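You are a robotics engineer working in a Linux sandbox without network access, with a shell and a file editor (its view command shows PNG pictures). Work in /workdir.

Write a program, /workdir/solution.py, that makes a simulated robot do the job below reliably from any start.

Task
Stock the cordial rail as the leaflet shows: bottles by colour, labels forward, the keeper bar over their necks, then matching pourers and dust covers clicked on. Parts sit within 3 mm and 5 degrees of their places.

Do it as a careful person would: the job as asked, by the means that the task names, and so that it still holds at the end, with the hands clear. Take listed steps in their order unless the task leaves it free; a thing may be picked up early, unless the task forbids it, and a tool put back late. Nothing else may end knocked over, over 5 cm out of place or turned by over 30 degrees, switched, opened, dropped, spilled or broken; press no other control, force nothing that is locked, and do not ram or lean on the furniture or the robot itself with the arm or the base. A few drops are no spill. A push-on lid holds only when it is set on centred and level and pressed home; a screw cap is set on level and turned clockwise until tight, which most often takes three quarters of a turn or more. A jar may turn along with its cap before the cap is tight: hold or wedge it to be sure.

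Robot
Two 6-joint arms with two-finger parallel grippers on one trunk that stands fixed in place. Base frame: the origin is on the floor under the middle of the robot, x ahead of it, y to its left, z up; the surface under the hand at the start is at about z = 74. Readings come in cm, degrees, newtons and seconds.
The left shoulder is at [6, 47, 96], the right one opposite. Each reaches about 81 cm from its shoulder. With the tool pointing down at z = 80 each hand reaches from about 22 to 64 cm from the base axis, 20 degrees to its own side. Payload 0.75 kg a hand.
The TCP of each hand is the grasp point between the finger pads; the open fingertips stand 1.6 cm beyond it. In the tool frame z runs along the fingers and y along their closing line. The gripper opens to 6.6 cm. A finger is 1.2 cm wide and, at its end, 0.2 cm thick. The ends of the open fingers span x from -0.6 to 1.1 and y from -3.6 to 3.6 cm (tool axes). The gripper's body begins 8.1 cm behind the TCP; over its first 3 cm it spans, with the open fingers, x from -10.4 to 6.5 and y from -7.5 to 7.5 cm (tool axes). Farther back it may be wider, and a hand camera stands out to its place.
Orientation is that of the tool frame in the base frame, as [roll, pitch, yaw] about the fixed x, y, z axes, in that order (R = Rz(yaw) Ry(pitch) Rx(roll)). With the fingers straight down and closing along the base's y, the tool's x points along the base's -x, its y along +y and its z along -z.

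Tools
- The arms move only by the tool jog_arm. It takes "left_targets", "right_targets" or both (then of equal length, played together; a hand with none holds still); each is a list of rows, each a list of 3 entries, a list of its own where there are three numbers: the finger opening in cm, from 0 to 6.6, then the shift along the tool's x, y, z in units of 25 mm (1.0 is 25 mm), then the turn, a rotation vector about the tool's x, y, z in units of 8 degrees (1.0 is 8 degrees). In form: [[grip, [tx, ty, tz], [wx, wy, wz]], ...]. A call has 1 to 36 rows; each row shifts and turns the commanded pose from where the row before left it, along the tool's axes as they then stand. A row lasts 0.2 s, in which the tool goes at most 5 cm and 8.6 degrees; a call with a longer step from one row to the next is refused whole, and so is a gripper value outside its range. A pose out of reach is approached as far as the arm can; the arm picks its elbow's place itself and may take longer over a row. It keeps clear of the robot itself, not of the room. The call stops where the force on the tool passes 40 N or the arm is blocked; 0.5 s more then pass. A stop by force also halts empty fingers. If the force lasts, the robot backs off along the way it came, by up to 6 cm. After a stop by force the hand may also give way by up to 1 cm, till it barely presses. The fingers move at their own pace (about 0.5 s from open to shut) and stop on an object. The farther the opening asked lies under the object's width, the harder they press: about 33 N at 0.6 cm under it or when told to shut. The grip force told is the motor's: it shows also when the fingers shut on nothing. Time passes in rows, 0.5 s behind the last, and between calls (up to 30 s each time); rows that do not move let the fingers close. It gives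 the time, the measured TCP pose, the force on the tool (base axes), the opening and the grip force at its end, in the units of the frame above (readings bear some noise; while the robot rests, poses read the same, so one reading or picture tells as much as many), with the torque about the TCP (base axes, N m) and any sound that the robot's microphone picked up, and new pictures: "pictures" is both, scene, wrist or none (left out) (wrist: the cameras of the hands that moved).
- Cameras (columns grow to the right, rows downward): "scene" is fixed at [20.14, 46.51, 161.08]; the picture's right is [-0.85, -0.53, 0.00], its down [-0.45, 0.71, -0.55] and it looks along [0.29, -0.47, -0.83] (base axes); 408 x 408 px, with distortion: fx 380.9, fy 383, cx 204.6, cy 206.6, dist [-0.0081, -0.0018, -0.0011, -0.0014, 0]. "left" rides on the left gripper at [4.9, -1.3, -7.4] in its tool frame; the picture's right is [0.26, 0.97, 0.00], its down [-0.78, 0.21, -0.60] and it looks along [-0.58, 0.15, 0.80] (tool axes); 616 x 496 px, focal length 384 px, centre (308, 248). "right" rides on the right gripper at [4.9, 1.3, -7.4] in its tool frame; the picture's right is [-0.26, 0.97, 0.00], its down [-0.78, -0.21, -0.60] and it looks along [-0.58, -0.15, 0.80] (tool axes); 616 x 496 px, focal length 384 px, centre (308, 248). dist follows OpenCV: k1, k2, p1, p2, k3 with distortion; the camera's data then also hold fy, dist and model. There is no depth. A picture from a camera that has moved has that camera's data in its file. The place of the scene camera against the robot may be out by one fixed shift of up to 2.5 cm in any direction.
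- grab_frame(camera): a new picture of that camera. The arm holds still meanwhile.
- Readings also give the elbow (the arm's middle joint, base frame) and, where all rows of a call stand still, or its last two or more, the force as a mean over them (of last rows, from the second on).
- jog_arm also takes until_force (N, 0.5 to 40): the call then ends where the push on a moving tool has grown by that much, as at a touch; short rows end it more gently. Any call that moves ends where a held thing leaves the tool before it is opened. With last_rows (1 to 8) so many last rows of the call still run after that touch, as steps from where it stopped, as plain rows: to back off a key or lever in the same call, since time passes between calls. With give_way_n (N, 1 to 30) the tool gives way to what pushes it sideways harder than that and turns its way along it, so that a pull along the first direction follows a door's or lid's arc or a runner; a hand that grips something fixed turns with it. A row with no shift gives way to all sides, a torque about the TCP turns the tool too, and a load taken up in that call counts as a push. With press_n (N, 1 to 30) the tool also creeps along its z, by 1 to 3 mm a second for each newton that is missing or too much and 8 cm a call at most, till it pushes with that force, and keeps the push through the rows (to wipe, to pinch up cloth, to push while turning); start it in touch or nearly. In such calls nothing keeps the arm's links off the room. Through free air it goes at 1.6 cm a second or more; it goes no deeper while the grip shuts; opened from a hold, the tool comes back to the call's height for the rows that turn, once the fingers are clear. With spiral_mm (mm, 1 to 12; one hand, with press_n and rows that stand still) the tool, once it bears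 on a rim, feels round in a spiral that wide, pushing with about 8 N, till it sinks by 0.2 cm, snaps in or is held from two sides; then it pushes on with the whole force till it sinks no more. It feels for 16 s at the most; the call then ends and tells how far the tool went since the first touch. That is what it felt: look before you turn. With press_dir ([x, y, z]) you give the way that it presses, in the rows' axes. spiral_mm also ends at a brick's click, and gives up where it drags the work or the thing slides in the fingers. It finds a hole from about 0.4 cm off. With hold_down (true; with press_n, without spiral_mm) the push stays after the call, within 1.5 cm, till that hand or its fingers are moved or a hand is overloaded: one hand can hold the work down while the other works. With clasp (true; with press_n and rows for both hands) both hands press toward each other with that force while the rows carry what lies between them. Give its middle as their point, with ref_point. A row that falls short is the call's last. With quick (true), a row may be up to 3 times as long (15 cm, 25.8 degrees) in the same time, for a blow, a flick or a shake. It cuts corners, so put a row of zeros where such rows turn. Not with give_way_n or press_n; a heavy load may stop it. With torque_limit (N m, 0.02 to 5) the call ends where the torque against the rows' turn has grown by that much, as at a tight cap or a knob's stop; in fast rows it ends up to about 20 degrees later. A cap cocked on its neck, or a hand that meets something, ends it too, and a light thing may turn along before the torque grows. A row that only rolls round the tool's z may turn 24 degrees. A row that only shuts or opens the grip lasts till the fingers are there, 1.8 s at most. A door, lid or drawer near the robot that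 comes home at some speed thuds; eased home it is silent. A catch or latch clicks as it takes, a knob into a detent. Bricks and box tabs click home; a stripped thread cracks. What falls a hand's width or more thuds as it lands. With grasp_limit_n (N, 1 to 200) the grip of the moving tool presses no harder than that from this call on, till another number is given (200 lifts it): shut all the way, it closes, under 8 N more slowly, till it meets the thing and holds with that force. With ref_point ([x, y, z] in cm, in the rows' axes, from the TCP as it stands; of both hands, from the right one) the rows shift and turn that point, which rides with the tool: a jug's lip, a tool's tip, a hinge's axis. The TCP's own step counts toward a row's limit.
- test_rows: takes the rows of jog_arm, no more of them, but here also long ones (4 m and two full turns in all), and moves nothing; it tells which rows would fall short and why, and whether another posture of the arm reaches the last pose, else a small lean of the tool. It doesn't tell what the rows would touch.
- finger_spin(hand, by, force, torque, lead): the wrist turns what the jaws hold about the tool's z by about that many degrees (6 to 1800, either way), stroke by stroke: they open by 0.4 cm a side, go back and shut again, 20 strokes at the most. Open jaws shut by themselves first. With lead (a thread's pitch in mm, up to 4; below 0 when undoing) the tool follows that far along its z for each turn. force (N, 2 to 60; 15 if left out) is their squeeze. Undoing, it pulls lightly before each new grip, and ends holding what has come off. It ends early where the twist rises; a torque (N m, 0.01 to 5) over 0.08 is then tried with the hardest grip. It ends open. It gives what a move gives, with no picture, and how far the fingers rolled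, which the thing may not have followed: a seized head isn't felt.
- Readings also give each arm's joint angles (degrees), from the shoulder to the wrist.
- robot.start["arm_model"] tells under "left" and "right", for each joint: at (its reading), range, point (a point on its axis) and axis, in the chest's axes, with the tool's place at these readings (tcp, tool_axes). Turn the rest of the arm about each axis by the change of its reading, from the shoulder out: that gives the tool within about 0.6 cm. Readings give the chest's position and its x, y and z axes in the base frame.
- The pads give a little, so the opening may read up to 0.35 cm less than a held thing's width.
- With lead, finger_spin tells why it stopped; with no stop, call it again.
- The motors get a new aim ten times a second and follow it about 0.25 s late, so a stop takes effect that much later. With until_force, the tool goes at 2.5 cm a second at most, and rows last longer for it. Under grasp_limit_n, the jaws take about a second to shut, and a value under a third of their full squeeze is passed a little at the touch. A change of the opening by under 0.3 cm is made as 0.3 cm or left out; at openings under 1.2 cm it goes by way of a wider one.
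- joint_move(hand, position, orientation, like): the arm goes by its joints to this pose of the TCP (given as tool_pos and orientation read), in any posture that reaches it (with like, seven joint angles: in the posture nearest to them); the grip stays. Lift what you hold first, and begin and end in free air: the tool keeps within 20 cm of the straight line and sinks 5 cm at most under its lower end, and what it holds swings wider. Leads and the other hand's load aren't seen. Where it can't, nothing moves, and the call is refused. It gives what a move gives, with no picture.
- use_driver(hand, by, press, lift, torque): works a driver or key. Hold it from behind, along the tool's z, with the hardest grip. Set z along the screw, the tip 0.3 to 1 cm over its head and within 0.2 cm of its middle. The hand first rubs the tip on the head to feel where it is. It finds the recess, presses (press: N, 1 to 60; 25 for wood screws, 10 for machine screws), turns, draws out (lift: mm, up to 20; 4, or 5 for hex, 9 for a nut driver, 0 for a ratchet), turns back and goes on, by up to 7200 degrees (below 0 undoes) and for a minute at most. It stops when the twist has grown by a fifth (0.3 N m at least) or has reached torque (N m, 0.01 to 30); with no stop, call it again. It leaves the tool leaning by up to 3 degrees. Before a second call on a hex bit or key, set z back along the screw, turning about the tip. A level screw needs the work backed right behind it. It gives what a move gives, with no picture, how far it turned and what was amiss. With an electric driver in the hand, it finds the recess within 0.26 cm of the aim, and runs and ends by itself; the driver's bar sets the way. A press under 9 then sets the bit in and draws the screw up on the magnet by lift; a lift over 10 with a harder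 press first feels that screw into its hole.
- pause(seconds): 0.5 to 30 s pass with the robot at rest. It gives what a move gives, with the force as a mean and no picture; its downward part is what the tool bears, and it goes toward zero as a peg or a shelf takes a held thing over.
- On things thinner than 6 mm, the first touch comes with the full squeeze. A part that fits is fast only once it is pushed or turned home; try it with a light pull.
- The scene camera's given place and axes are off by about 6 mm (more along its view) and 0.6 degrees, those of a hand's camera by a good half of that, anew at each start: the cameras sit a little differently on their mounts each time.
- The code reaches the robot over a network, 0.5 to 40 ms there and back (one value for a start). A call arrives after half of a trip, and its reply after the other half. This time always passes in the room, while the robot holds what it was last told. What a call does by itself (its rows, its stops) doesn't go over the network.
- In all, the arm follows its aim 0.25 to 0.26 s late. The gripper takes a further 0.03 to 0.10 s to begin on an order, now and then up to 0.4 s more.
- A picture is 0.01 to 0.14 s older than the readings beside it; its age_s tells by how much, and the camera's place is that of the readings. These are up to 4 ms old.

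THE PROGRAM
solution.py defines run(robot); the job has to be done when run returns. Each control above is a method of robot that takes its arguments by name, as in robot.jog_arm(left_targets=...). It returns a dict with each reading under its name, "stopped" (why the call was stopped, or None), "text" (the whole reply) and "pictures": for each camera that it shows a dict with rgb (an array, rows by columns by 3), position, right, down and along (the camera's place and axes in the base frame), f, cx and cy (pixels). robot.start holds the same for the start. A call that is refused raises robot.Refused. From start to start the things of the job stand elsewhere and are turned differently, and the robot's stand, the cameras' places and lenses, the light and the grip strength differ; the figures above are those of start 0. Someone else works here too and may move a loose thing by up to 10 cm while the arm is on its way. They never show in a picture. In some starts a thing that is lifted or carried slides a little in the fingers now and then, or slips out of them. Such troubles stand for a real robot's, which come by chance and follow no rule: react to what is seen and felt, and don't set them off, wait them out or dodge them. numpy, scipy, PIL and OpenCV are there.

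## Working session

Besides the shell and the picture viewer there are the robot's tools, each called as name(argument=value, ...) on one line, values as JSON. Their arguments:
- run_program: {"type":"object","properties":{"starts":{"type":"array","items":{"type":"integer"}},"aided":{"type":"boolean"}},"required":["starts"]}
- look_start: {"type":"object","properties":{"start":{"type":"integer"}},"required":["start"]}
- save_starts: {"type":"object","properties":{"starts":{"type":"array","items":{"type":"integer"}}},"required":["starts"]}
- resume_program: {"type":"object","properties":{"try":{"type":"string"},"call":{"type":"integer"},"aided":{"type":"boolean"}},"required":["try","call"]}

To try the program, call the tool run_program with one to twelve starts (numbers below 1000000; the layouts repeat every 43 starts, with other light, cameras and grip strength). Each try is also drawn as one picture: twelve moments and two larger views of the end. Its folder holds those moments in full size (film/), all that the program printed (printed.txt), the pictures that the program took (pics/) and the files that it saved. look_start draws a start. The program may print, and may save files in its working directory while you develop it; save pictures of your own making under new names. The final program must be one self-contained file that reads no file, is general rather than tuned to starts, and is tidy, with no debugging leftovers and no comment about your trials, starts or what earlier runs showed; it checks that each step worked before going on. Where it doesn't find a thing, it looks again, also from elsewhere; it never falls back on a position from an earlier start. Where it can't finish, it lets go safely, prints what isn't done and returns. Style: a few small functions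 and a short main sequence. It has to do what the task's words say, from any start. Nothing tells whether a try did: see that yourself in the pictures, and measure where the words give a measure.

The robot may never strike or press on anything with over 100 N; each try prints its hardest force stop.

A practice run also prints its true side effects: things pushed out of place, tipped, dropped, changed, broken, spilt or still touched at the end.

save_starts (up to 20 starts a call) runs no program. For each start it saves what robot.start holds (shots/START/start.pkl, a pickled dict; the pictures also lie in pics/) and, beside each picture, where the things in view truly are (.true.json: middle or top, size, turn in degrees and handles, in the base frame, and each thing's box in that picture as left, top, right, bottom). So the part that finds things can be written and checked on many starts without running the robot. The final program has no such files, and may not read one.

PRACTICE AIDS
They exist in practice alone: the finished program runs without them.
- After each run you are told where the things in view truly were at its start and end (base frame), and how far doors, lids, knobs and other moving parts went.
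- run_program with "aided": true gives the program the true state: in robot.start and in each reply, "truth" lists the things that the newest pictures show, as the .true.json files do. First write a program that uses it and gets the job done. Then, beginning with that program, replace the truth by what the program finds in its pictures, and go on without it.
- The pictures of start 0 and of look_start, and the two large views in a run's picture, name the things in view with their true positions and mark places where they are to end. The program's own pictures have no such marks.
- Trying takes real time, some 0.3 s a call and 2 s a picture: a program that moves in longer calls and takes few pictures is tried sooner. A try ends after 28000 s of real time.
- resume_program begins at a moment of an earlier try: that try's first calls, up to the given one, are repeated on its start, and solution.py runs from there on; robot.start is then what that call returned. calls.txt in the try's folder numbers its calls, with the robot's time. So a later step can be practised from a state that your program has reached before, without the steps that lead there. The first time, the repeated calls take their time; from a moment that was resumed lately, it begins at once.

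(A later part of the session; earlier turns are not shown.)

```bash
cd /workdir; cat sol/e_bench.py sol/f_plan.py
```

```text
# ------------------------------------------------------------------ finding

LIMITS = [box([10, 130], [-130, 100], [60, TABLE]),    # table
          box([76, 130], [-130, 100], [60, 105]),      # leaflets
          box([10, 130], [-130, -42], [60, 82]),       # other work on the right
          box([-60, 130], [62.5, 100], [0, 200]),      # wall on the left
          box([-30, 15], [-70, 70], [0, 86])]          # the robot's stand
UNEXPLORED = box([10, 130], [-70, 70], [60, 91])
BOTTLE_REGION = grid(range(34, 60, 4), range(24, 58, 4), [83])
TILE, TILES = grid(range(-9, 10, 3), range(-9, 10, 3), [0]), grid([32, 48, 64], range(-32, 54, 17), [76])


class Bench:
    """The arms, the things, and the ways to find these."""

    def __init__(self, robot):
        self.robot = robot
        self.arms = self.left, self.right = Arm(robot, 'left'), Arm(robot, 'right')
        self.rail, self.board = Rail(), Board()
        self.bar, self.bottles = Bar(self.rail), [Bottle(colour, self.rail) for colour in SOCKETS]
        self.pourers = [Pourer(bottle) for bottle in self.bottles]
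        self.covers = [Cover(pourer) for pourer in self.pourers]
        self.things = [self.rail, self.board, self.bar] + self.bottles + self.pourers + self.covers

    def other(self, arm):
        return self.arms[arm is self.left]

    def solids(self, *but):
        return [solid for thing in self.things if thing not in but for solid in thing.solids()]

    def obstacles(self, arm):
        unexplored = [UNEXPLORED] * any(thing.TALL and thing.pose is None for thing in self.things)
        return LIMITS + self.solids(arm.load) + self.other(arm).solids() + unexplored

    def go(self, arm, q):
        arm.travel(q, self.obstacles(arm))

    def park(self, arm):
        home = tool_pose([36, -42 * arm.side, 108], 0, 10)
        if not arm.load and norm((home - arm.pose)[:3, 3]) > 4:
            self.go(arm, arm.joints_for(home))

    def looker(self, point):
        """The free arm that is nearest to a point, with its fingers out of its camera's way and the other arm out of its own."""
        arm = min(self.arms, key=lambda arm: (bool(arm.load), norm(point - shoulder(arm.side))))
        self.park(self.other(arm))
        arm.open_wide(self.obstacles(arm))
        return arm

    def look(self, arm, q=None):
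        if q is not None:
            self.go(arm, q)
        return View(arm, self.robot.grab_frame(camera=arm.name)['pictures'][arm.name]['rgb'], self.other(arm).solids())

    def viewpoints(self, arm, points, distances, slant=45, side=None, blockers=()):
        """Free joint angles from which the hand's camera sees the points, those that see most of them first.

        With side, a level direction, the camera stands as far to that side of them as it can.
        """
        q = look_poses(arm, points.mean(0), distances, slant)
        rays = (arm.pose_at(q) @ arm.mount)[:, :3, 3] - points.mean(0)
        facing = np.ones(len(q)) if side is None else rays @ side / norm(rays, axis=1)
        kept = np.flatnonzero(facing > .4)[:500]
        kept = kept[arm.room(q[kept], self.obstacles(arm), least=4.) > 3]
        q, fingers, others = q[kept], hand_solids(arm.width)[:2], self.other(arm).solids() + list(blockers)
        share = facing[kept] * [visible(tool @ arm.mount, points, [f.at(tool) for f in fingers] + others).mean()
                                for tool in arm.pose_at(q)]
        order = np.argsort(-share, kind='stable')
        return q[order[share[order] > .7 * share.max(initial=0)]]

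    def stations(self, arm, thing):
        """Places from which the hand's camera sees a thing, and the seat of a held one, from different sides."""
        points, blockers = apply(thing.pose, thing.outline), self.solids(thing, thing.base)
        if thing.carrier:
            points = np.vstack([points, apply(thing.base.pose @ thing.seat, rings([(5, 2.3), (8, 2.3)]))])
        for distances in np.array([[14, 26], [22, 36], [32, 50]]) + thing.size / 3:
            q = self.viewpoints(arm, points, distances, thing.SLANT if thing.carrier else 50, blockers=blockers)
            if len(q) > 5:
                rays = (arm.pose_at(q) @ arm.mount)[:, :3, 3] - points.mean(0)
                rays *= (np.linspace(1, .8, len(q)) / norm(rays, axis=1) ** 1.7)[:, None]
                ways = abs(q - arm.q).max(1)[:, None] + 2 * abs(q[:, None] - q).max(2)
                worth = abs(np.cross(rays[:, None], rays)[..., 2]) / (600 + ways)
                return list(q[list(np.unravel_index(worth.argmax(), worth.shape))])
        raise Failed(f'the {arm.name} camera has no free sight')

    def fit_rail(self, views, pose, spread, reach):
        """Fits the rail to the views, together with all that sits in it; None if they do not show it."""
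        stock = [(inv(self.rail.pose) @ thing.pose, thing) for thing in self.things if thing.rides_on(self.rail)]

        def edges(eye):
            return np.vstack([self.rail.edges(eye), self.rail.fittings(eye)] +
                             [moved(M, thing.edges(apply(inv(M), eye[None])[0])) for M, thing in stock])
        blockers = [solid.at(pose @ inv(self.rail.pose)) for _, thing in stock for solid in thing.solids()]
        fit = Fit(views, edges, pose, spread, reach, blockers + self.solids(self.rail, *[thing for _, thing in stock]))
        return fit if fit.count > 15 and fit.share > .45 else None

    def watch(self, arm, stations):
        """Views from the stations, each set right by the rail in it."""
        views = [self.look(arm, q) for q in stations]
        fits = [self.fit_rail([view], self.rail.pose, [.5, .5, 1, .4, .4, .3], 16) for view in views]
        if sum(fit.count for fit in fits if fit) < 40:
            self.check_rail()
            raise Failed('the rail is not where it was')
        for view, fit in zip(views, fits):
            view.fix = self.rail.pose @ inv(fit.pose) if fit else view.fix
        return views

    def check_rail(self):
        """Looks from above whether the rail is still there, and finds it if not; tells whether it was there."""
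        rail, old = self.rail, self.rail.pose
        arm = self.looker(old[:3, 3])
        for n in (1, 3, 4, 5):
            views = self.tour(arm, apply(old, rail.outline * [1, n, 1]), (30 + n, 40 + 2 * n), n, 30 + 5 * n, high=True)
            fit = views and best(self.fit_rail(views, M, rail.spread, 22) for M in [old] + (rail.guesses(views, self.board) if n > 1 else []))
            there = fit and abs(apply(fit.pose - old, rail.outline)).max() < .5
            if there or fit and n > 1:
                rail.put(old if there else levelled(fit.pose))
                return there
        raise Failed('the rail was not found')

    def best_fit(self, thing, views, guesses, spread, reach, frame=None, loose=False):
        """The best of the fits that start from the guesses, the first one if in doubt; None if none shows the thing.

        A loose thing has to show its colour, too, and to lie clear of the others.
        """
        blockers = self.solids(thing)
        fits = [Fit(views, thing.edges, M, spread, reach, blockers, frame) for M in guesses]
        for fit in sorted(filter(thing.is_seen, fits), key=lambda fit: -fit.count * fit.share * (1 + .1 * (fit is fits[0]))):
            if not loose or not thing.base or thing.has_colour(fit.pose, views, blockers) and \
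                    clearance(fit.pose[None], thing.points, self.solids(thing, thing.base, self.board), 1.)[0] > -.45:
                return fit

    def refit(self, thing, views, spread, reach=11, frame=None, others=()):
        """Corrects a thing's pose by the views, with other guesses to start from; tells whether they show it."""
        fit = self.best_fit(thing, views, [thing.pose, *others], spread, reach, frame)
        if fit:
            thing.put(fit.pose, thing.carrier)
        return fit is not None

    def settle(self, thing, views, guesses):
        """Finds a loose thing near one of the guesses; tells whether it did."""
        fit = self.best_fit(thing, views, guesses, thing.spread, thing.reach, loose=True)
        if fit:
            thing.put(fit.pose)
            self.refit(thing, views, thing.spread, 7, others=thing.lookalikes(fit.pose)[1:])
        return fit is not None

    def spot(self, thing, views):
        """Finds a loose thing where it was, or anywhere in the views; tells whether it did."""
        return (thing.pose is not None and self.settle(thing, views, thing.lookalikes(thing.pose)) or
                self.settle(thing, views, thing.guesses(views, self.board)))

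    def scan(self, views):
        """Brings up to date what is known of the loose things that are not found yet or should show in the views."""
        for thing in self.things[1:]:
            if not thing.carrier and (thing.pose is None or sum(
                    view.sees(apply(thing.pose, thing.outline), self.solids(thing, self.board)).mean() > .6 for view in views) > 1):
                self.spot(thing, views)

    def read_label(self, bottle, views):
        """Finds how a standing bottle is turned, from more views if these do not show an edge of its label well."""
        blockers = [solid.grown(.4) for solid in self.solids(bottle)]
        for side, end in product((-1, 1), bottle.LABEL_ENDS):
            if bottle.fit_label(views, blockers):
                return
            arm, points = self.looker(shoulder(side)), apply(bottle.pose, 2.6 * end + np.outer([3.6, 5.2, 6.8], UP))
            views = views + [self.look(arm, q) for q in self.viewpoints(arm, points, (20, 32), 75, bottle.pose[:3, :3] @ end, blockers)[:1]]
        bottle.fit_label(views, blockers)

    def inspect(self, thing):
        """Looks closely at a loose thing, and forgets its pose if it is not there."""
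        arm = self.looker(thing.pose[:3, 3])
        views = [self.look(arm, q) for q in self.stations(arm, thing)]
        old, found = thing.pose, self.spot(thing, views)
        self.scan(views)
        if not found:
            self.park(arm)
            thing.put(None)
        elif isinstance(thing, Bottle):
            self.read_label(thing, views)
        return found and norm((thing.pose - old)[:3, 3]) < 2

    def locate(self, thing):
        """Makes sure where a loose thing is, searching the table for it if need be."""
        tiles = sorted(TILES, key=lambda tile: norm(tile - thing.last))
        for tile in tiles[:4] + tiles * 2:
            if any(thing.pose is not None and self.inspect(thing) for _ in range(2)):
                return
            self.scan(self.tour(self.looker(tile), tile + TILE, (26, 36), 3, high=True))
        raise Failed(f'the {thing.name} was not found')

    def sight(self, survey, view, mark):
        """Adds to the survey what a view shows of a landmark."""
        guesses = [mark.pose] * (mark.pose is not None) + mark.guesses([view], self.board)
        fit = best(self.best_fit(mark, [view], guesses, spread, 22) for spread in ([.5, .5, 3, 1.5, 1.5, .4], [3, 3, 3, 1.5, 1.5, 1.5]))
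        if fit:
            mark.put(levelled(fit.pose) if mark.pose is None else mark.pose)
            survey.note(view, fit, mark)
            survey.solve()

    def calibrate(self, survey, arm, mark, n):
        """Sights a landmark from n sides, most of which have to agree on the arms' errors; gives the views."""
        self.park(self.other(arm))
        for _ in range(5):
            for view in self.tour(arm, mark.REGION, (34, 46), 1, 25) if mark.pose is None else []:
                self.sight(survey, view, mark)
        if mark.pose is None:
            raise Failed(f'the {mark.name} was not found')
        first, views = len(survey.sightings), []
        for q in varied(self.viewpoints(arm, apply(mark.pose, mark.outline), (24, 39), 55), arm.q, n):
            views.append(self.look(arm, q))
            self.sight(survey, views[-1], mark)
        misses = survey.solve()
        if (misses[first:] < 40).sum() < 2 * n // 3 or np.median(misses) > 15:
            raise Failed(f'the sightings of the {mark.name} do not agree')
        return views

    def find_front(self, arm):
        """Turns the rail's pose round if its tags are on the other side."""
        rail, votes = self.rail, 0
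        for sense in (1, -1) * 3:
            points = apply(rail.pose, grid(np.linspace(-11, 11, 8), [3.5 * sense], [1.7]))
            for q in self.viewpoints(arm, points, (22, 36), 60, sense * rail.pose[:3, 1])[:1]:
                votes += rail.front_votes(self.look(arm, q))
            if abs(votes) >= 3:
                rail.put(rail.pose @ turn(2, 180 * (votes < 0)))
                return
        raise Failed('the front of the rail was not found')

    def tour(self, arm, points, distances, n, slant=45, high=False):
        """Views of the points from n different places; high ones are clear of all that may stand on the table."""
        q = self.viewpoints(arm, points, distances, slant)
        return [self.look(arm, q) for q in varied(q[arm.room(q, [UNEXPLORED] * high) > 0], arm.q, n)]

    def explore(self):
        """Learns the arms' errors and where the things are."""
        left, right = self.arms
        survey = Survey(self.arms, [self.rail, self.board])
        for thing in self.things:
            thing.put(None)
        for arm in self.arms:
            arm.set_errors(np.zeros(18))
        views = self.calibrate(survey, right, self.board, 9)
        for arm, n in ((left, 9), (right, 3), (left, 2)):
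            self.calibrate(survey, arm, self.rail, n)
        for thing in [self.bar] + self.pourers + self.covers:
            self.spot(thing, views)
        self.find_front(left)
        views = self.tour(left, BOTTLE_REGION, (28, 38), 3)
        for bottle in self.bottles:
            self.spot(bottle, views)
        for bottle in self.bottles:
            if bottle.pose is None:
                self.locate(bottle)


# ----------------------------------------------------------------- planning

BACK, LIFT = 5., 3.5    # the tool's stand-off from a grasp; how far a part is lifted from where it lay
MEETING = np.array([[32, -12, 99], [50, 12, 110]])
Route = namedtuple('Route', 'cost arm grasp take meeting')    # take and meeting are None where one hand does it all
DETOUR = 30    # the cost of a route that only sets a thing down elsewhere


def strain(arm, q):
    """A cost that grows toward the joints' limits and is infinite beyond them."""
    margin = np.minimum(q - LOW, HIGH - q)
    return np.where(arm.reaches(q), np.exp(-np.nan_to_num(margin).clip(0) / [5, 3, 9, 5, 8, 5]).sum(-1) * 3, np.inf)


def lever(arm, q):
    """The turn of the forearm's soft joint for each newton that pushes the tool up."""
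    _, wrist, tool = links(arm.side, np.nan_to_num(q))
    return abs((np.cross(tool[:, :3, 3] - wrist[:, :3, 3], UP) * wrist[:, :3, 2]).sum(1)) / 100 * GIVE[3]


def tightness(room):
    return np.where(room > -.1, 2.5 * np.exp(-np.maximum(room, -.1) / .25), np.inf)


def cheapest(grasps, n):
    return grasps[np.argsort(grasps.cost)[:min(n, np.isfinite(grasps.cost).sum())]]


class Planner:
    """Finds how to bring a thing to its seat: in one hand, or from one hand to the other."""

    def __init__(self, bench, thing):
        self.bench, self.thing = bench, thing
        self.solids = LIMITS + bench.solids(thing)
        self.grasps = thing.grasps(20000)
        for back in (0, .7, 1.5, 2.5):
            g = self.grasps
            self.grasps = g[hand_room(g.pose @ shift(z=-back), g.width + .1, thing.shape, 0) > -.03]
        self.fits = {arm: self.places(arm, self.grasps) for arm in bench.arms}

    def visit(self, arm, grasps, frame, rise, field):
        """Adds the cost of coming to the thing along the fingers, and of moving it straight up by rise."""
        def stops(g):
            tools = (frame if field == 'opening' else shift(z=-.2 * self.thing.CLICKS) @ frame @ g.seat) @ g.pose
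            return arm.joints_for(np.array([tools, tools @ shift(z=-BACK / 3), tools @ shift(z=-BACK),
                                            shift(z=rise / 3) @ tools, shift(z=rise) @ tools, shift(z=rise + 9) @ tools]))
        g, q = grasps.copy(), stops(grasps)
        g.cost += strain(arm, q[:5]).max(0) + .4 * np.minimum(strain(arm, q[5]), 3)
        g.cost[~(abs(q[:5] - q[0]).max((0, 2)) < 35)] = np.inf
        if field == 'release':
            g.cost += g.fitting + lever(arm, q[0]) * (6 if self.thing.CLICKS else 2)
        g = cheapest(g, len(g))
        g = g[(len(g) * np.linspace(0, 1, min(len(g), 1500), endpoint=False) ** (1 + (len(g) > 1500))).astype(int)]
        q, price, shut = stops(g), np.full(len(g), np.inf), 1.
        for i in (0, 2, 3, 4):
            shut = arm.room(q[i], self.solids, g.width, least=shut)
        for gap, narrow in ((.8, 0), (.5, .3), (.25, 1.2)):
            wide, room = np.maximum(g.width + 2 * gap, 1.3), np.where(price > narrow + tightness(shut), shut, -np.inf)
            for i in (0, 1, 2):
                room = hand_room(arm.pose_at(q[i]), wide, self.solids, room)
            here = narrow + tightness(room)
            g[field], price = np.where(here < price, wide, g[field]), np.minimum(here, price)
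        g.cost += price
        return cheapest(g, len(g))

    def picks(self, arm, grasps, pose):
        return self.visit(arm, grasps, pose, LIFT, 'opening')

    def places(self, arm, grasps):
        grasps = grasps.copy()
        grasps.seat = self.thing.seat @ self.thing.twins(len(grasps))
        return self.visit(arm, grasps, self.thing.base.pose, self.thing.DEPTH + self.thing.HOVER, 'release')

    def fitting(self, arm, n):
        """n grasps with which an arm can seat the thing, mostly cheap ones, from all of its like sides."""
        fits = self.fits[arm]
        g = fits[(len(fits) * rng.random(n * (len(fits) > 0)) ** 2).astype(int)]
        twins = self.thing.twins(len(g))
        g.pose, g.seat = twins @ g.pose, g.seat @ inv(twins)
        return g

    def carries(self, arm, g, start, end):
        """Whether the arm has a free way between two poses of the thing."""
        return arm.free_way(*arm.joints_for(np.array([start, end]) @ g.pose), self.solids, self.thing.level, 1.3,
                            opening=g.width, load=apply(inv(g.pose), self.thing.points)) is not None

    def above(self, g):
        return shift(z=self.thing.DEPTH + self.thing.HOVER) @ self.thing.base.pose @ g.seat

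    def direct(self, arm, grasps, start):
        """The best route in one hand with one of the grasps, or None."""
        for g in grasps[np.unique((len(grasps) * np.linspace(0, .9, 14) ** 3).astype(int))] if len(grasps) else []:
            if self.carries(arm, g, start, self.above(g)):
                return Route(g.cost, arm, g, None, None)

    def pairs(self, gives, taker):
        """Pairs of grasps that hold the thing at once with room between the hands, the best first."""
        pairs = []
        for give in gives[(len(gives) * np.linspace(0, .9, 24) ** 2).astype(int)] if len(gives) else []:
            g, room = self.fitting(taker, 500), 1.
            give.release, g.opening = max(give.width + 1.2, 1.3), g.width + 1.2
            hand = [solid.at(give.pose @ shift(z=-back)) for width, back in ((give.width, 0), (give.release, 0), (give.release, 3))
                    for solid in hand_solids(width)]
            for width, back in ((g.width, 0), (g.opening, 0), (g.opening, 1.5), (g.opening, 4)):
                room = hand_room(g.pose @ shift(z=-back), width, hand, room)
            g.cost += give.cost + 2 * tightness(room - .15)
            pairs += [(give, take) for take in cheapest(g, 2)]
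        return sorted(pairs, key=lambda pair: pair[1].cost)

    def meeting(self, giver, give, taker, take, start):
        """A pose of the thing at which both arms can hold it, or None."""
        n = 3000
        poses = shift(*rng.uniform(*MEETING, (n, 3)).T) @ turn(2, rng.uniform(0, 360, n))
        if not self.thing.level:
            poses = poses @ turn(1, np.degrees(np.arccos(rng.uniform(-1, 1, n)))) @ turn(2, rng.uniform(0, 360, n))
        holds = [(arm, g, arm.joints_for(poses @ g.pose), arm.joints_for(poses @ g.pose @ shift(z=-BACK - 2)))
                 for arm, g in ((giver, give), (taker, take))]
        cost = sum(strain(arm, q) + strain(arm, back) + np.where(abs(q - back).max(1) < 35, 0, np.inf) for arm, _, q, back in holds)
        cost += np.nan_to_num(abs(holds[0][2] - giver.joints_for(start @ give.pose)).max(1) +
                              abs(holds[1][2] - taker.joints_for(self.above(take) @ take.pose)).max(1)) / 300
        for i in np.argsort(cost)[:min(8, np.isfinite(cost).sum())]:
            wrists = [links(arm.side, q[i])[1][:3, 3] for arm, _, q, _ in holds]
            if (wrists[0][1] - wrists[1][1]) * giver.side < -14 \
                    and all(arm.room(np.array([q[i], back[i]]), self.solids, 3.).min() > 2 for arm, _, q, back in holds) \
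                    and self.carries(giver, give, start, poses[i]) and self.carries(taker, take, poses[i], self.above(take)):
                return poses[i]

    def passed(self, giver, gives, start):
        """The best route by way of the other hand, or None."""
        taker = self.bench.other(giver)
        for give, take in self.pairs(gives, taker)[:20]:
            meeting = self.meeting(giver, give, taker, take, start)
            if meeting is not None:
                return Route(take.cost + 2, giver, give, take, meeting)

    def route(self):
        """The cheapest route from where the thing rests or is held."""
        thing, arms = self.thing, self.bench.arms
        if thing.carrier in arms:
            arm, start = thing.carrier, thing.pose
            held = grasp_table(inv(thing.local)[None], np.array([arm.hold.width]), np.zeros(1), np.array([arm.hold.fitting]))
            routes, gives = [self.direct(arm, self.places(arm, held.repeat(500)), start)], {arm: lambda: held}
        else:
            start = shift(z=LIFT) @ thing.pose
            routes = [self.direct(arm, self.picks(arm, self.fitting(arm, 9000), thing.pose), start) for arm in arms]
            gives = {arm: lambda arm=arm: self.picks(arm, self.grasps, thing.pose) for arm in arms}
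        for arm in gives:
            if not any(route and route.cost < 4 for route in routes):
                grasps = gives[arm]()
                routes += [Route(DETOUR + g.cost, arm, g, None, None) for g in grasps[:1]]
                routes += [] if thing.TALL else [self.passed(arm, grasps, start)]
        if not any(routes):
            raise Failed(f'no hand can take the {thing.name}')
        return min(filter(None, routes), key=lambda route: route.cost)
```

```bash
cd /workdir; cat sol/g_act.py; cat dev/trace.py dev/t_full.py dev/lg.sh dev/mk.sh dev/st.py dev/sub.py
```

```text
# ----------------------------------------------------------------- handling

def grips(arm):
    """Whether the fingers stand as far apart as what they should hold."""
    return max(arm.hold.width - .5, .2) < arm.width < arm.hold.width + .35


def refit_load(bench, arm, views, spread, frame=None):
    """Corrects the pose of a held thing, which may have slid in the fingers; tells whether the views show it."""
    thing, pads = arm.load, arm.pose @ shift(.3, 0, .9)
    slid = [shift(z=-drop) @ pads @ turn(1, k * 100 / thing.size) @ inv(pads) @ thing.pose
            for drop in (0, .7, 1.4, 2)[:2 + 2 * thing.TALL] for k in (0, -1, 1, -2, 2)]
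    return bench.refit(thing, views, spread, 16, frame, slid[1:] + thing.lookalikes(thing.pose)[1:] * (len(views) > 1))


def check_hold(bench, arm):
    if not grips(arm):
        raise Failed(f'the {arm.load.name} is no longer held')
    if not arm.load.TALL:
        refit_load(bench, arm, [bench.look(arm)], [1.5, 5, 1.5, .3, .15, .3], arm.pose)


def rise(arm, height):
    start = arm.goal = arm.pose
    for z in [z for z in (.3, .7, 1.2, 2, LIFT) if z < height] + [height]:
        arm.slide(shift(z=z) @ start, .7 if z <= LIFT else 1.5, steer=.7)


def withdraw(arm, opening):
    """Lets go, and backs off along the fingers."""
    arm.load = None
    arm.relax()
    arm.grip(opening)
    for back in (.7, 1.5, BACK - 2.2):
        arm.slide(arm.goal @ shift(z=-back), steer=.7)


def grasp(bench, arm, thing, g):
    """Comes to a thing under the hand's camera, and shuts the fingers on it."""
    arm.grip(g.opening)
    bench.go(arm, arm.joints_for(thing.pose @ g.pose @ shift(z=-BACK)))
    spread = [.3, .3, .1 if thing.TALL else 1.5, .5, .5, .2] if thing.level and not thing.carrier else [3, 3, 4, .4, .4, .2]
    for back, tries in ((3, 2), (2.4, 5)):
        if not bench.refit(thing, [bench.look(arm)], spread, 16, shift(*thing.pose[:3, 3])):
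            raise Failed(f'the {thing.name} is not where it was')
        tool = thing.pose @ g.pose
        arm.line_up(tool @ shift(z=-back), tool[:3, 2], tolerance=.08, tries=tries)
    arm.slide(tool)
    arm.hold = g
    if norm((tool - arm.pose)[:3, 3]) < .5:
        arm.grip(0)
    if not grips(arm):
        withdraw(arm, g.opening)
        raise Failed(f'the fingers missed the {thing.name}')
    thing.put(arm.pose @ shift(*(inv(arm.pose) @ tool)[:3, 3] * [1, 0, 1]) @ inv(g.pose), arm)
    arm.load = thing


def pick(bench, arm, thing, g):
    bench.park(bench.other(arm))
    grasp(bench, arm, thing, g)
    rise(arm, max(LIFT, arm.headroom(arm.pose, 14.5 * thing.TALL)))
    check_hold(bench, arm)


def hand_over(bench, route):
    giver, taker, thing = route.arm, bench.other(route.arm), route.arm.load
    bench.park(taker)
    bench.go(giver, giver.joints_for(route.meeting @ inv(thing.local)))
    check_hold(bench, giver)
    grasp(bench, taker, thing, route.take)
    withdraw(giver, route.grasp.release)
    bench.park(giver)
    check_hold(bench, taker)


def put_down(bench, arm):
    """Sets the held thing on a free place of the table."""
    thing, n = arm.load, 6000
    poses = shift(*rng.uniform([36, -36], [58, 21], (n, 2)).T) @ turn(2, rng.uniform(0, 360, n))
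    if not thing.level:
        poses = poses @ turn(1, rng.normal(90, 30, n)) @ turn(2, rng.uniform(0, 360, n))
    heights = apply(poses, thing.points)[..., 2]
    tools = shift(z=TABLE - heights.min(1)) @ poses @ inv(thing.local)
    low, high, back = (arm.joints_for(M) for M in (tools, shift(z=2) @ tools, tools @ shift(z=-BACK)))
    cost = strain(arm, np.array([low, high, back])).max(0) + np.ptp(heights, axis=1)
    cost += tightness(arm.room(low, LIMITS, arm.hold.width + 1.2)) + 6 - arm.room(high, bench.solids(thing), least=6.)
    bench.park(bench.other(arm))
    for i in np.argsort(cost)[:min(20, np.isfinite(cost).sum())]:
        path = arm.free_way(arm.q, high[i], bench.obstacles(arm), thing.level, 1.2)
        if path is not None:
            arm.follow(path)
            arm.line_up(shift(z=1) @ tools[i], -UP, tries=2)
            arm.sink(1.3)
            thing.put(thing.pose)
            return withdraw(arm, max(arm.hold.width + 1.2, 1.3))
    raise Failed(f'there is no place to set the {thing.name} down')


def fetch(bench, thing):
    """Gets a thing into a hand in such a way that this hand can seat it; gives that arm."""
    if thing.carrier:
        check_hold(bench, thing.carrier)
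    else:
        bench.locate(thing)
    route = Planner(bench, thing).route()
    if not thing.carrier:
        pick(bench, route.arm, thing, route.grasp)
    if route.cost >= DETOUR:
        put_down(bench, route.arm)
        raise Failed(f'the {thing.name} had to be set down for another grasp')
    if route.take is not None:
        hand_over(bench, route)
    thing.carrier.hold = route.grasp if route.take is None else route.take
    thing.seat = thing.carrier.hold.seat
    return thing.carrier


def above(arm, height):
    """The tool's pose with its load at a height over where it goes in."""
    thing = arm.load
    return shift(z=thing.DEPTH + height) @ thing.base.pose @ thing.seat @ inv(thing.local)


def carry(bench, arm):
    """Brings the held thing over its seat; a tall one comes down from above the rail's posts."""
    thing = arm.load
    bench.park(bench.other(arm))
    extra = arm.headroom(above(arm, thing.HOVER), 9.5 * thing.TALL)
    bench.go(arm, arm.joints_for(above(arm, thing.HOVER + extra)))
    if not any(other.rides_on(bench.rail) for other in bench.things) and not bench.check_rail():
        raise Failed('the rail has been moved')
    arm.line_up(above(arm, thing.HOVER + extra - .5), -UP, thing.local[:3, 3], tries=1)
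    if extra and not arm.sink(extra, 1., steer=.5):
        raise Failed(f'something is in the way of the {thing.name}')


def aim(bench, arm):
    """Lines the held thing up just over its seat, under the other hand's camera."""
    thing, watcher = arm.load, bench.looker(arm.pose[:3, 3])
    stations = bench.stations(watcher, thing)
    for _ in range(3):
        views, stations = bench.watch(watcher, stations), stations[::-1]
        before = thing.pose
        if not refit_load(bench, arm, views, [3, 3, .1 if thing.TALL else 1, .4, .4, .4]):
            raise Failed(f'the {thing.name} is not seen in the hand')
        step, change = (above(arm, .4) - arm.goal)[:2, 3], untwist(inv(before) @ thing.pose)
        if norm(step) > 2 or norm(thing.miss[:3]) > 14:
            raise Failed(f'the {thing.name} has slid in the fingers')
        arm.line_up(above(arm, .4), -UP, thing.local[:3, 3])
        if norm(change[:3]) < 3.5 and norm(change[3:5]) < .4:
            break


def insert(arm):
    """Lowers the held thing into its seat, feeling round where it bears on a rim."""
    thing, arm.clicked = arm.load, False
    arm.sink(thing.DEPTH + (.2 if thing.CLICKS else 1.2))
    lead = np.clip(arm.lead, .35, .7)
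    for radius in (.15, .2, .3, .4):
        if thing.miss[5] > thing.HOME and not arm.clicked:
            radius = radius if thing.miss[5] > .6 else .15
            arm.wiggle(thing.local[:3, 3], radius, thing.SWING * radius)
            while arm.lead < lead - .12 and thing.miss[5] > -.5:
                arm.slide(shift(z=arm.lead - lead) @ arm.goal)
    if thing.miss[5] > max(thing.HOME + .3, .8) and not arm.clicked:
        raise Failed(f'the {thing.name} did not go in')


def fasten(arm):
    """Presses the held thing home and lets go of it."""
    thing = arm.load
    with suppress(Failed):
        arm.press(thing.local[:3, 3])
    thing.put(*((thing.base.pose @ thing.seat, thing.base) if arm.clicked else (thing.pose,)))
    withdraw(arm, arm.hold.release)
    if not thing.carrier:
        raise Failed(f'the {thing.name} did not click')


def release(arm):
    arm.load.put(arm.load.pose, arm.load.base)
    withdraw(arm, arm.hold.release)


def check_seat(bench, thing):
    """Looks whether a thing that was let go sits right; if not, it counts as loose again."""
    arm = bench.looker(thing.pose[:3, 3])
    views = bench.watch(arm, bench.stations(arm, thing))
    seen = bench.refit(thing, views, thing.PLAY, 11)
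    if seen and isinstance(thing, Bottle):
        bench.read_label(thing, views)
    if not seen or (abs(thing.miss) > thing.TOLERANCE).any():
        thing.put(thing.pose)
        raise Failed(f'the {thing.name} does not sit right')
    thing.put(thing.base.pose @ thing.seat, thing.base)


def recover(bench):
    """After a failed step, forgets where a lost thing was and brings the hands clear."""
    for arm in sorted(bench.arms, key=lambda arm: bool(arm.load)):
        if arm.load and not grips(arm):
            arm.load.put(None)
            arm.load = None
        if arm.room(arm.q[None], bench.obstacles(arm))[0] < 1.2:
            if arm.load:
                rise(arm, arm.headroom(arm.pose, arm.load.DEPTH + arm.load.HOVER))
            else:
                withdraw(arm, arm.opening or arm.hold.width + 1.2)


# ------------------------------------------------------------------ the job

def attempt(bench, step, *args, tries=1):
    """Runs a step till it works; tells whether it did."""
    for _ in range(tries):
        try:
            step(bench, *args)
            return True
        except (Failed, bench.robot.Refused) as trouble:
            print(f'{step.__name__}: {trouble}')
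            if step is not recover:
                attempt(bench, recover, tries=2)
    return False


def seat(bench, thing):
    if thing.carrier is not thing.base:
        arm = fetch(bench, thing)
        carry(bench, arm)
        aim(bench, arm)
        insert(arm)
        fasten(arm) if thing.CLICKS else release(arm)
    if not thing.CLICKS:
        check_seat(bench, thing)


def free_hands(bench):
    for arm in bench.arms:
        if arm.load:
            put_down(bench, arm)
    for arm in bench.arms:
        bench.park(arm)


def stock(bench, things):
    """Seats the things, coming back to those that give trouble; gives those that do not sit."""
    waiting = list(things)
    for thing in things * 3:
        if thing in waiting and attempt(bench, seat, thing, tries=3):
            waiting.remove(thing)
        elif thing in waiting and not attempt(bench, free_hands, tries=3):
            break
    return waiting


def run(robot):
    bench = Bench(robot)
    undone = bench.things[2:]
    if attempt(bench, Bench.explore, tries=6):
        bottles = sorted(bench.bottles, key=lambda bottle: -norm(apply(bench.rail.pose, bottle.seat[None, :3, 3]) - shoulder(-1)))
        for group in (bottles, [bench.bar], bench.pourers, bench.covers):
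            waiting = stock(bench, group)
            undone = [thing for thing in undone if thing not in group or thing in waiting]
            if waiting:
                break
    attempt(bench, free_hands, tries=3)
    print('Not in place: ' + ', '.join(thing.name for thing in undone) if undone else 'The rail is stocked.')
_best=_Bench.best_fit
def best_fit(s,thing,views,guesses,spread,reach,frame=None,loose=False):
    p=thing.pose;f=_best(s,thing,views,guesses,spread,reach,frame,loose)
    if TAG[0]!='explore' and (not loose or f and (p is None or norm((f.pose-p)[:3,3])>.5)):
        if f is None:
            g=Fit(views,thing.edges,guesses[0],spread,reach,s.solids(thing),frame);note('  fit',thing.name,'NONE',g.count,round(g.share,2),'pic',len(PICS)-1)
        else: note('  fit',thing.name,f.count,round(f.share,2),*(('turn',untwist(f.pose@inv(p))[:3],'move',(f.pose-p)[:3,3]) if p is not None else ('NEW',f.pose[:3,3])),'pic',len(PICS)-1)
    return f
_Bench.best_fit=best_fit
def seatinfo(s):
    t=s.load
    return '' if not t or t.base.pose is None or norm(t.miss[3:])>6 else f'seat {untwist(t.pose@inv(t.base.pose@t.seat))[:3]} {(t.pose-t.base.pose@t.seat)[:3,3]}'
def traced(name):
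    f=getattr(Arm,name)
    def g(s,*a,**k):
        n=len(CALLS);p=s.pose;r=f(s,*a,**k)
        note('    ',s.name,name,len(CALLS)-n,'moved',(s.pose-p)[:3,3],'F',s.force.round(),'w',s.width,'miss',untwist(s.pose@inv(s.goal))[:3],(s.pose-s.goal)[:3,3],seatinfo(s));return r
    setattr(Arm,name,g)
for n in('line_up','slide','sink','press','grip','wiggle'): traced(n)
_fit_rail=_Bench.fit_rail
def fit_rail(s,views,pose,spread,reach):
    f=_fit_rail(s,views,pose,spread,reach);note('  anchor',*((f.count,round(f.share,2),untwist(inv(pose)@f.pose)) if f else ('NONE',)),'cam',views[0].camera[:3,3]);return f
_Bench.fit_rail=fit_rail
def desc(pose,G):
    M=pose@G;return f'tilt {np.degrees(np.arccos(-M[2,2])):.0f} cam {"over" if M[2,0]>0 else "under"} at {G[:3,3]}'
_route=Planner.route
def route(s):
    c=time.process_time();r=_route(s);t=s.thing
    note('ROUTE',t.name,round(r.cost,1),r.arm.name,'w',round(r.grasp.width,2),round(r.grasp.opening,2),round(r.grasp.release,2),desc(t.pose,r.grasp.pose),'->',desc(t.base.pose@r.take.seat,r.take.pose)+' PASSED' if r.take is not None else desc(t.base.pose@r.grasp.seat,r.grasp.pose) if r.cost<DETOUR else 'DETOUR','cpu',round(time.process_time()-c,1));return r
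Planner.route=route
import functools
def staged(f,snapped=False):
    @functools.wraps(f)
    def g(*a,**k):
        b=STATE['b'];old=TAG[0];TAG[0]=f.__name__
        t=next((x for x in a if isinstance(x,Thing)),None) or next((x.load for x in b.arms if x.load),None)
        try: r=f(*a,**k)
        except Failed as e:
            note('FAIL',f.__name__,e);raise
        finally: TAG[0]=old
        note('DONE',f.__name__,show(t) if t else '',*(['miss',t.miss] if f.__name__=='check_seat' else []),'t',round(time.time()-STATE['t0']))
        if f.__name__=='explore':
            for t in b.things: note('  ',show(t))
        if snapped: snap(f.__name__)
        return r
    return g
for n in('pick','hand_over','put_down','carry','aim','insert','fasten','release','check_seat','recover'): globals()[n]=staged(globals()[n],n in('pick','hand_over','aim','check_seat','recover','fasten'))
_Bench.explore=Bench.explore=staged(_Bench.explore,True)
_Bench.locate=staged(_Bench.locate)
_run=run
_cal=_Bench.calibrate
def calibrate(s,survey,arm,mark,n):
    k=len(survey.sightings)
    try: return _cal(s,survey,arm,mark,n)
    finally:
        if survey.sightings: note('CAL',arm.name,mark.name,survey.solve()[k:].round(),show(mark))
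_Bench.calibrate=calibrate
_label=_Bench.read_label
def read_label(s,t,views):
    n=len(PICS);_label(s,t,views);x=tr(t);r=tr(s.rail)
    note('LABEL',t.name,'extra',len(PICS)-n,'err',x and r and round(wrap(untwist(t.pose)[2]-x[1]-wrap(2*(untwist(s.rail.pose)[2]-r[1]))/2),1))
_Bench.read_label=read_label
def main(robot):
    _run(robot)
    for t in STATE['b'].things: note('END',show(t))
#!/bin/bash
# lg.sh run from to [v]: log lines between two call numbers
awk -v a=$2 -v b=$3 -F'[][]' '/^\[/{n=$2} n>=a&&n<=b' /workdir/runs/$1/out.txt | grep -v 'SNAP\|^seat:\|DONE recover\|DONE release' | if [ "$4" = v ]; then cat; elif [ "$4" = q ]; then grep -v '^\[[0-9]*\]   '; else grep -v '^\[[0-9]*\]      ' | awk '!(/ fit /&&/move \[ ?-?0\.(0[0-9]?)? +-?0\.(0[0-9]?)? +-?0\.(0[0-9]?)? *\]/)'; fi | sed 's/  */ /g; s/\[ /[/g; s/ \]/]/g' | cut -c1-${W:-190}
#!/bin/bash
cd /workdir; cat sol/[a-y]_*.py dev/log.py "$@" dev/wrap.py > solution.py; python3 -m py_compile solution.py
exec(open('/workdir/dev/ov.py').read().split("if __name__")[0])
import time
def state(run,call):
    """bench as it was at the snapshot at or before this call, arms read at that call"""
    p=glob.glob(f'/workdir/runs/{run}')[0];d=pickle.load(open(p+'/log.pkl','rb'));b=Bench(Rob)
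    n=max(k for k in(int(os.path.basename(f)[5:-4]) for f in glob.glob(p+'/snap_*.pkl')) if k<=call)
    s=pickle.load(open(f'{p}/snap_{n}.pkl','rb'));N={t.name:t for t in b.things+list(b.arms)};N[None]=None
    rep=next(c[2] for c in d['calls'][call-1::-1] if 'left_tool_pos' in c[2])
    for k,(l,c) in s['things'].items(): N[k].local,N[k].carrier=l,N[c]
    for a,(e,o,pl,aim,l),m in zip(b.arms,s['arms'],s['more']): a.set_errors(e);a.read(rep);a.opening,a.load=o,N[l];a.rest(pl);a.hold=m[0]
    for k,m in s['seats'].items(): N[k].seat=m
    b.N=N;b.truth=s['truth'];return b
def sub(path, old, new, count=1):
    path='/workdir/sol/'+path
    s=open(path).read()
    assert old in s, (path, old[:70])
    open(path,'w').write(s.replace(old,new,count))
def between(path, a, b, new):
    path='/workdir/sol/'+path
    s=open(path).read()
    i=s.index(a);j=s.index(b,i) if b else len(s)
    open(path,'w').write(s[:i]+new+s[j:])
```

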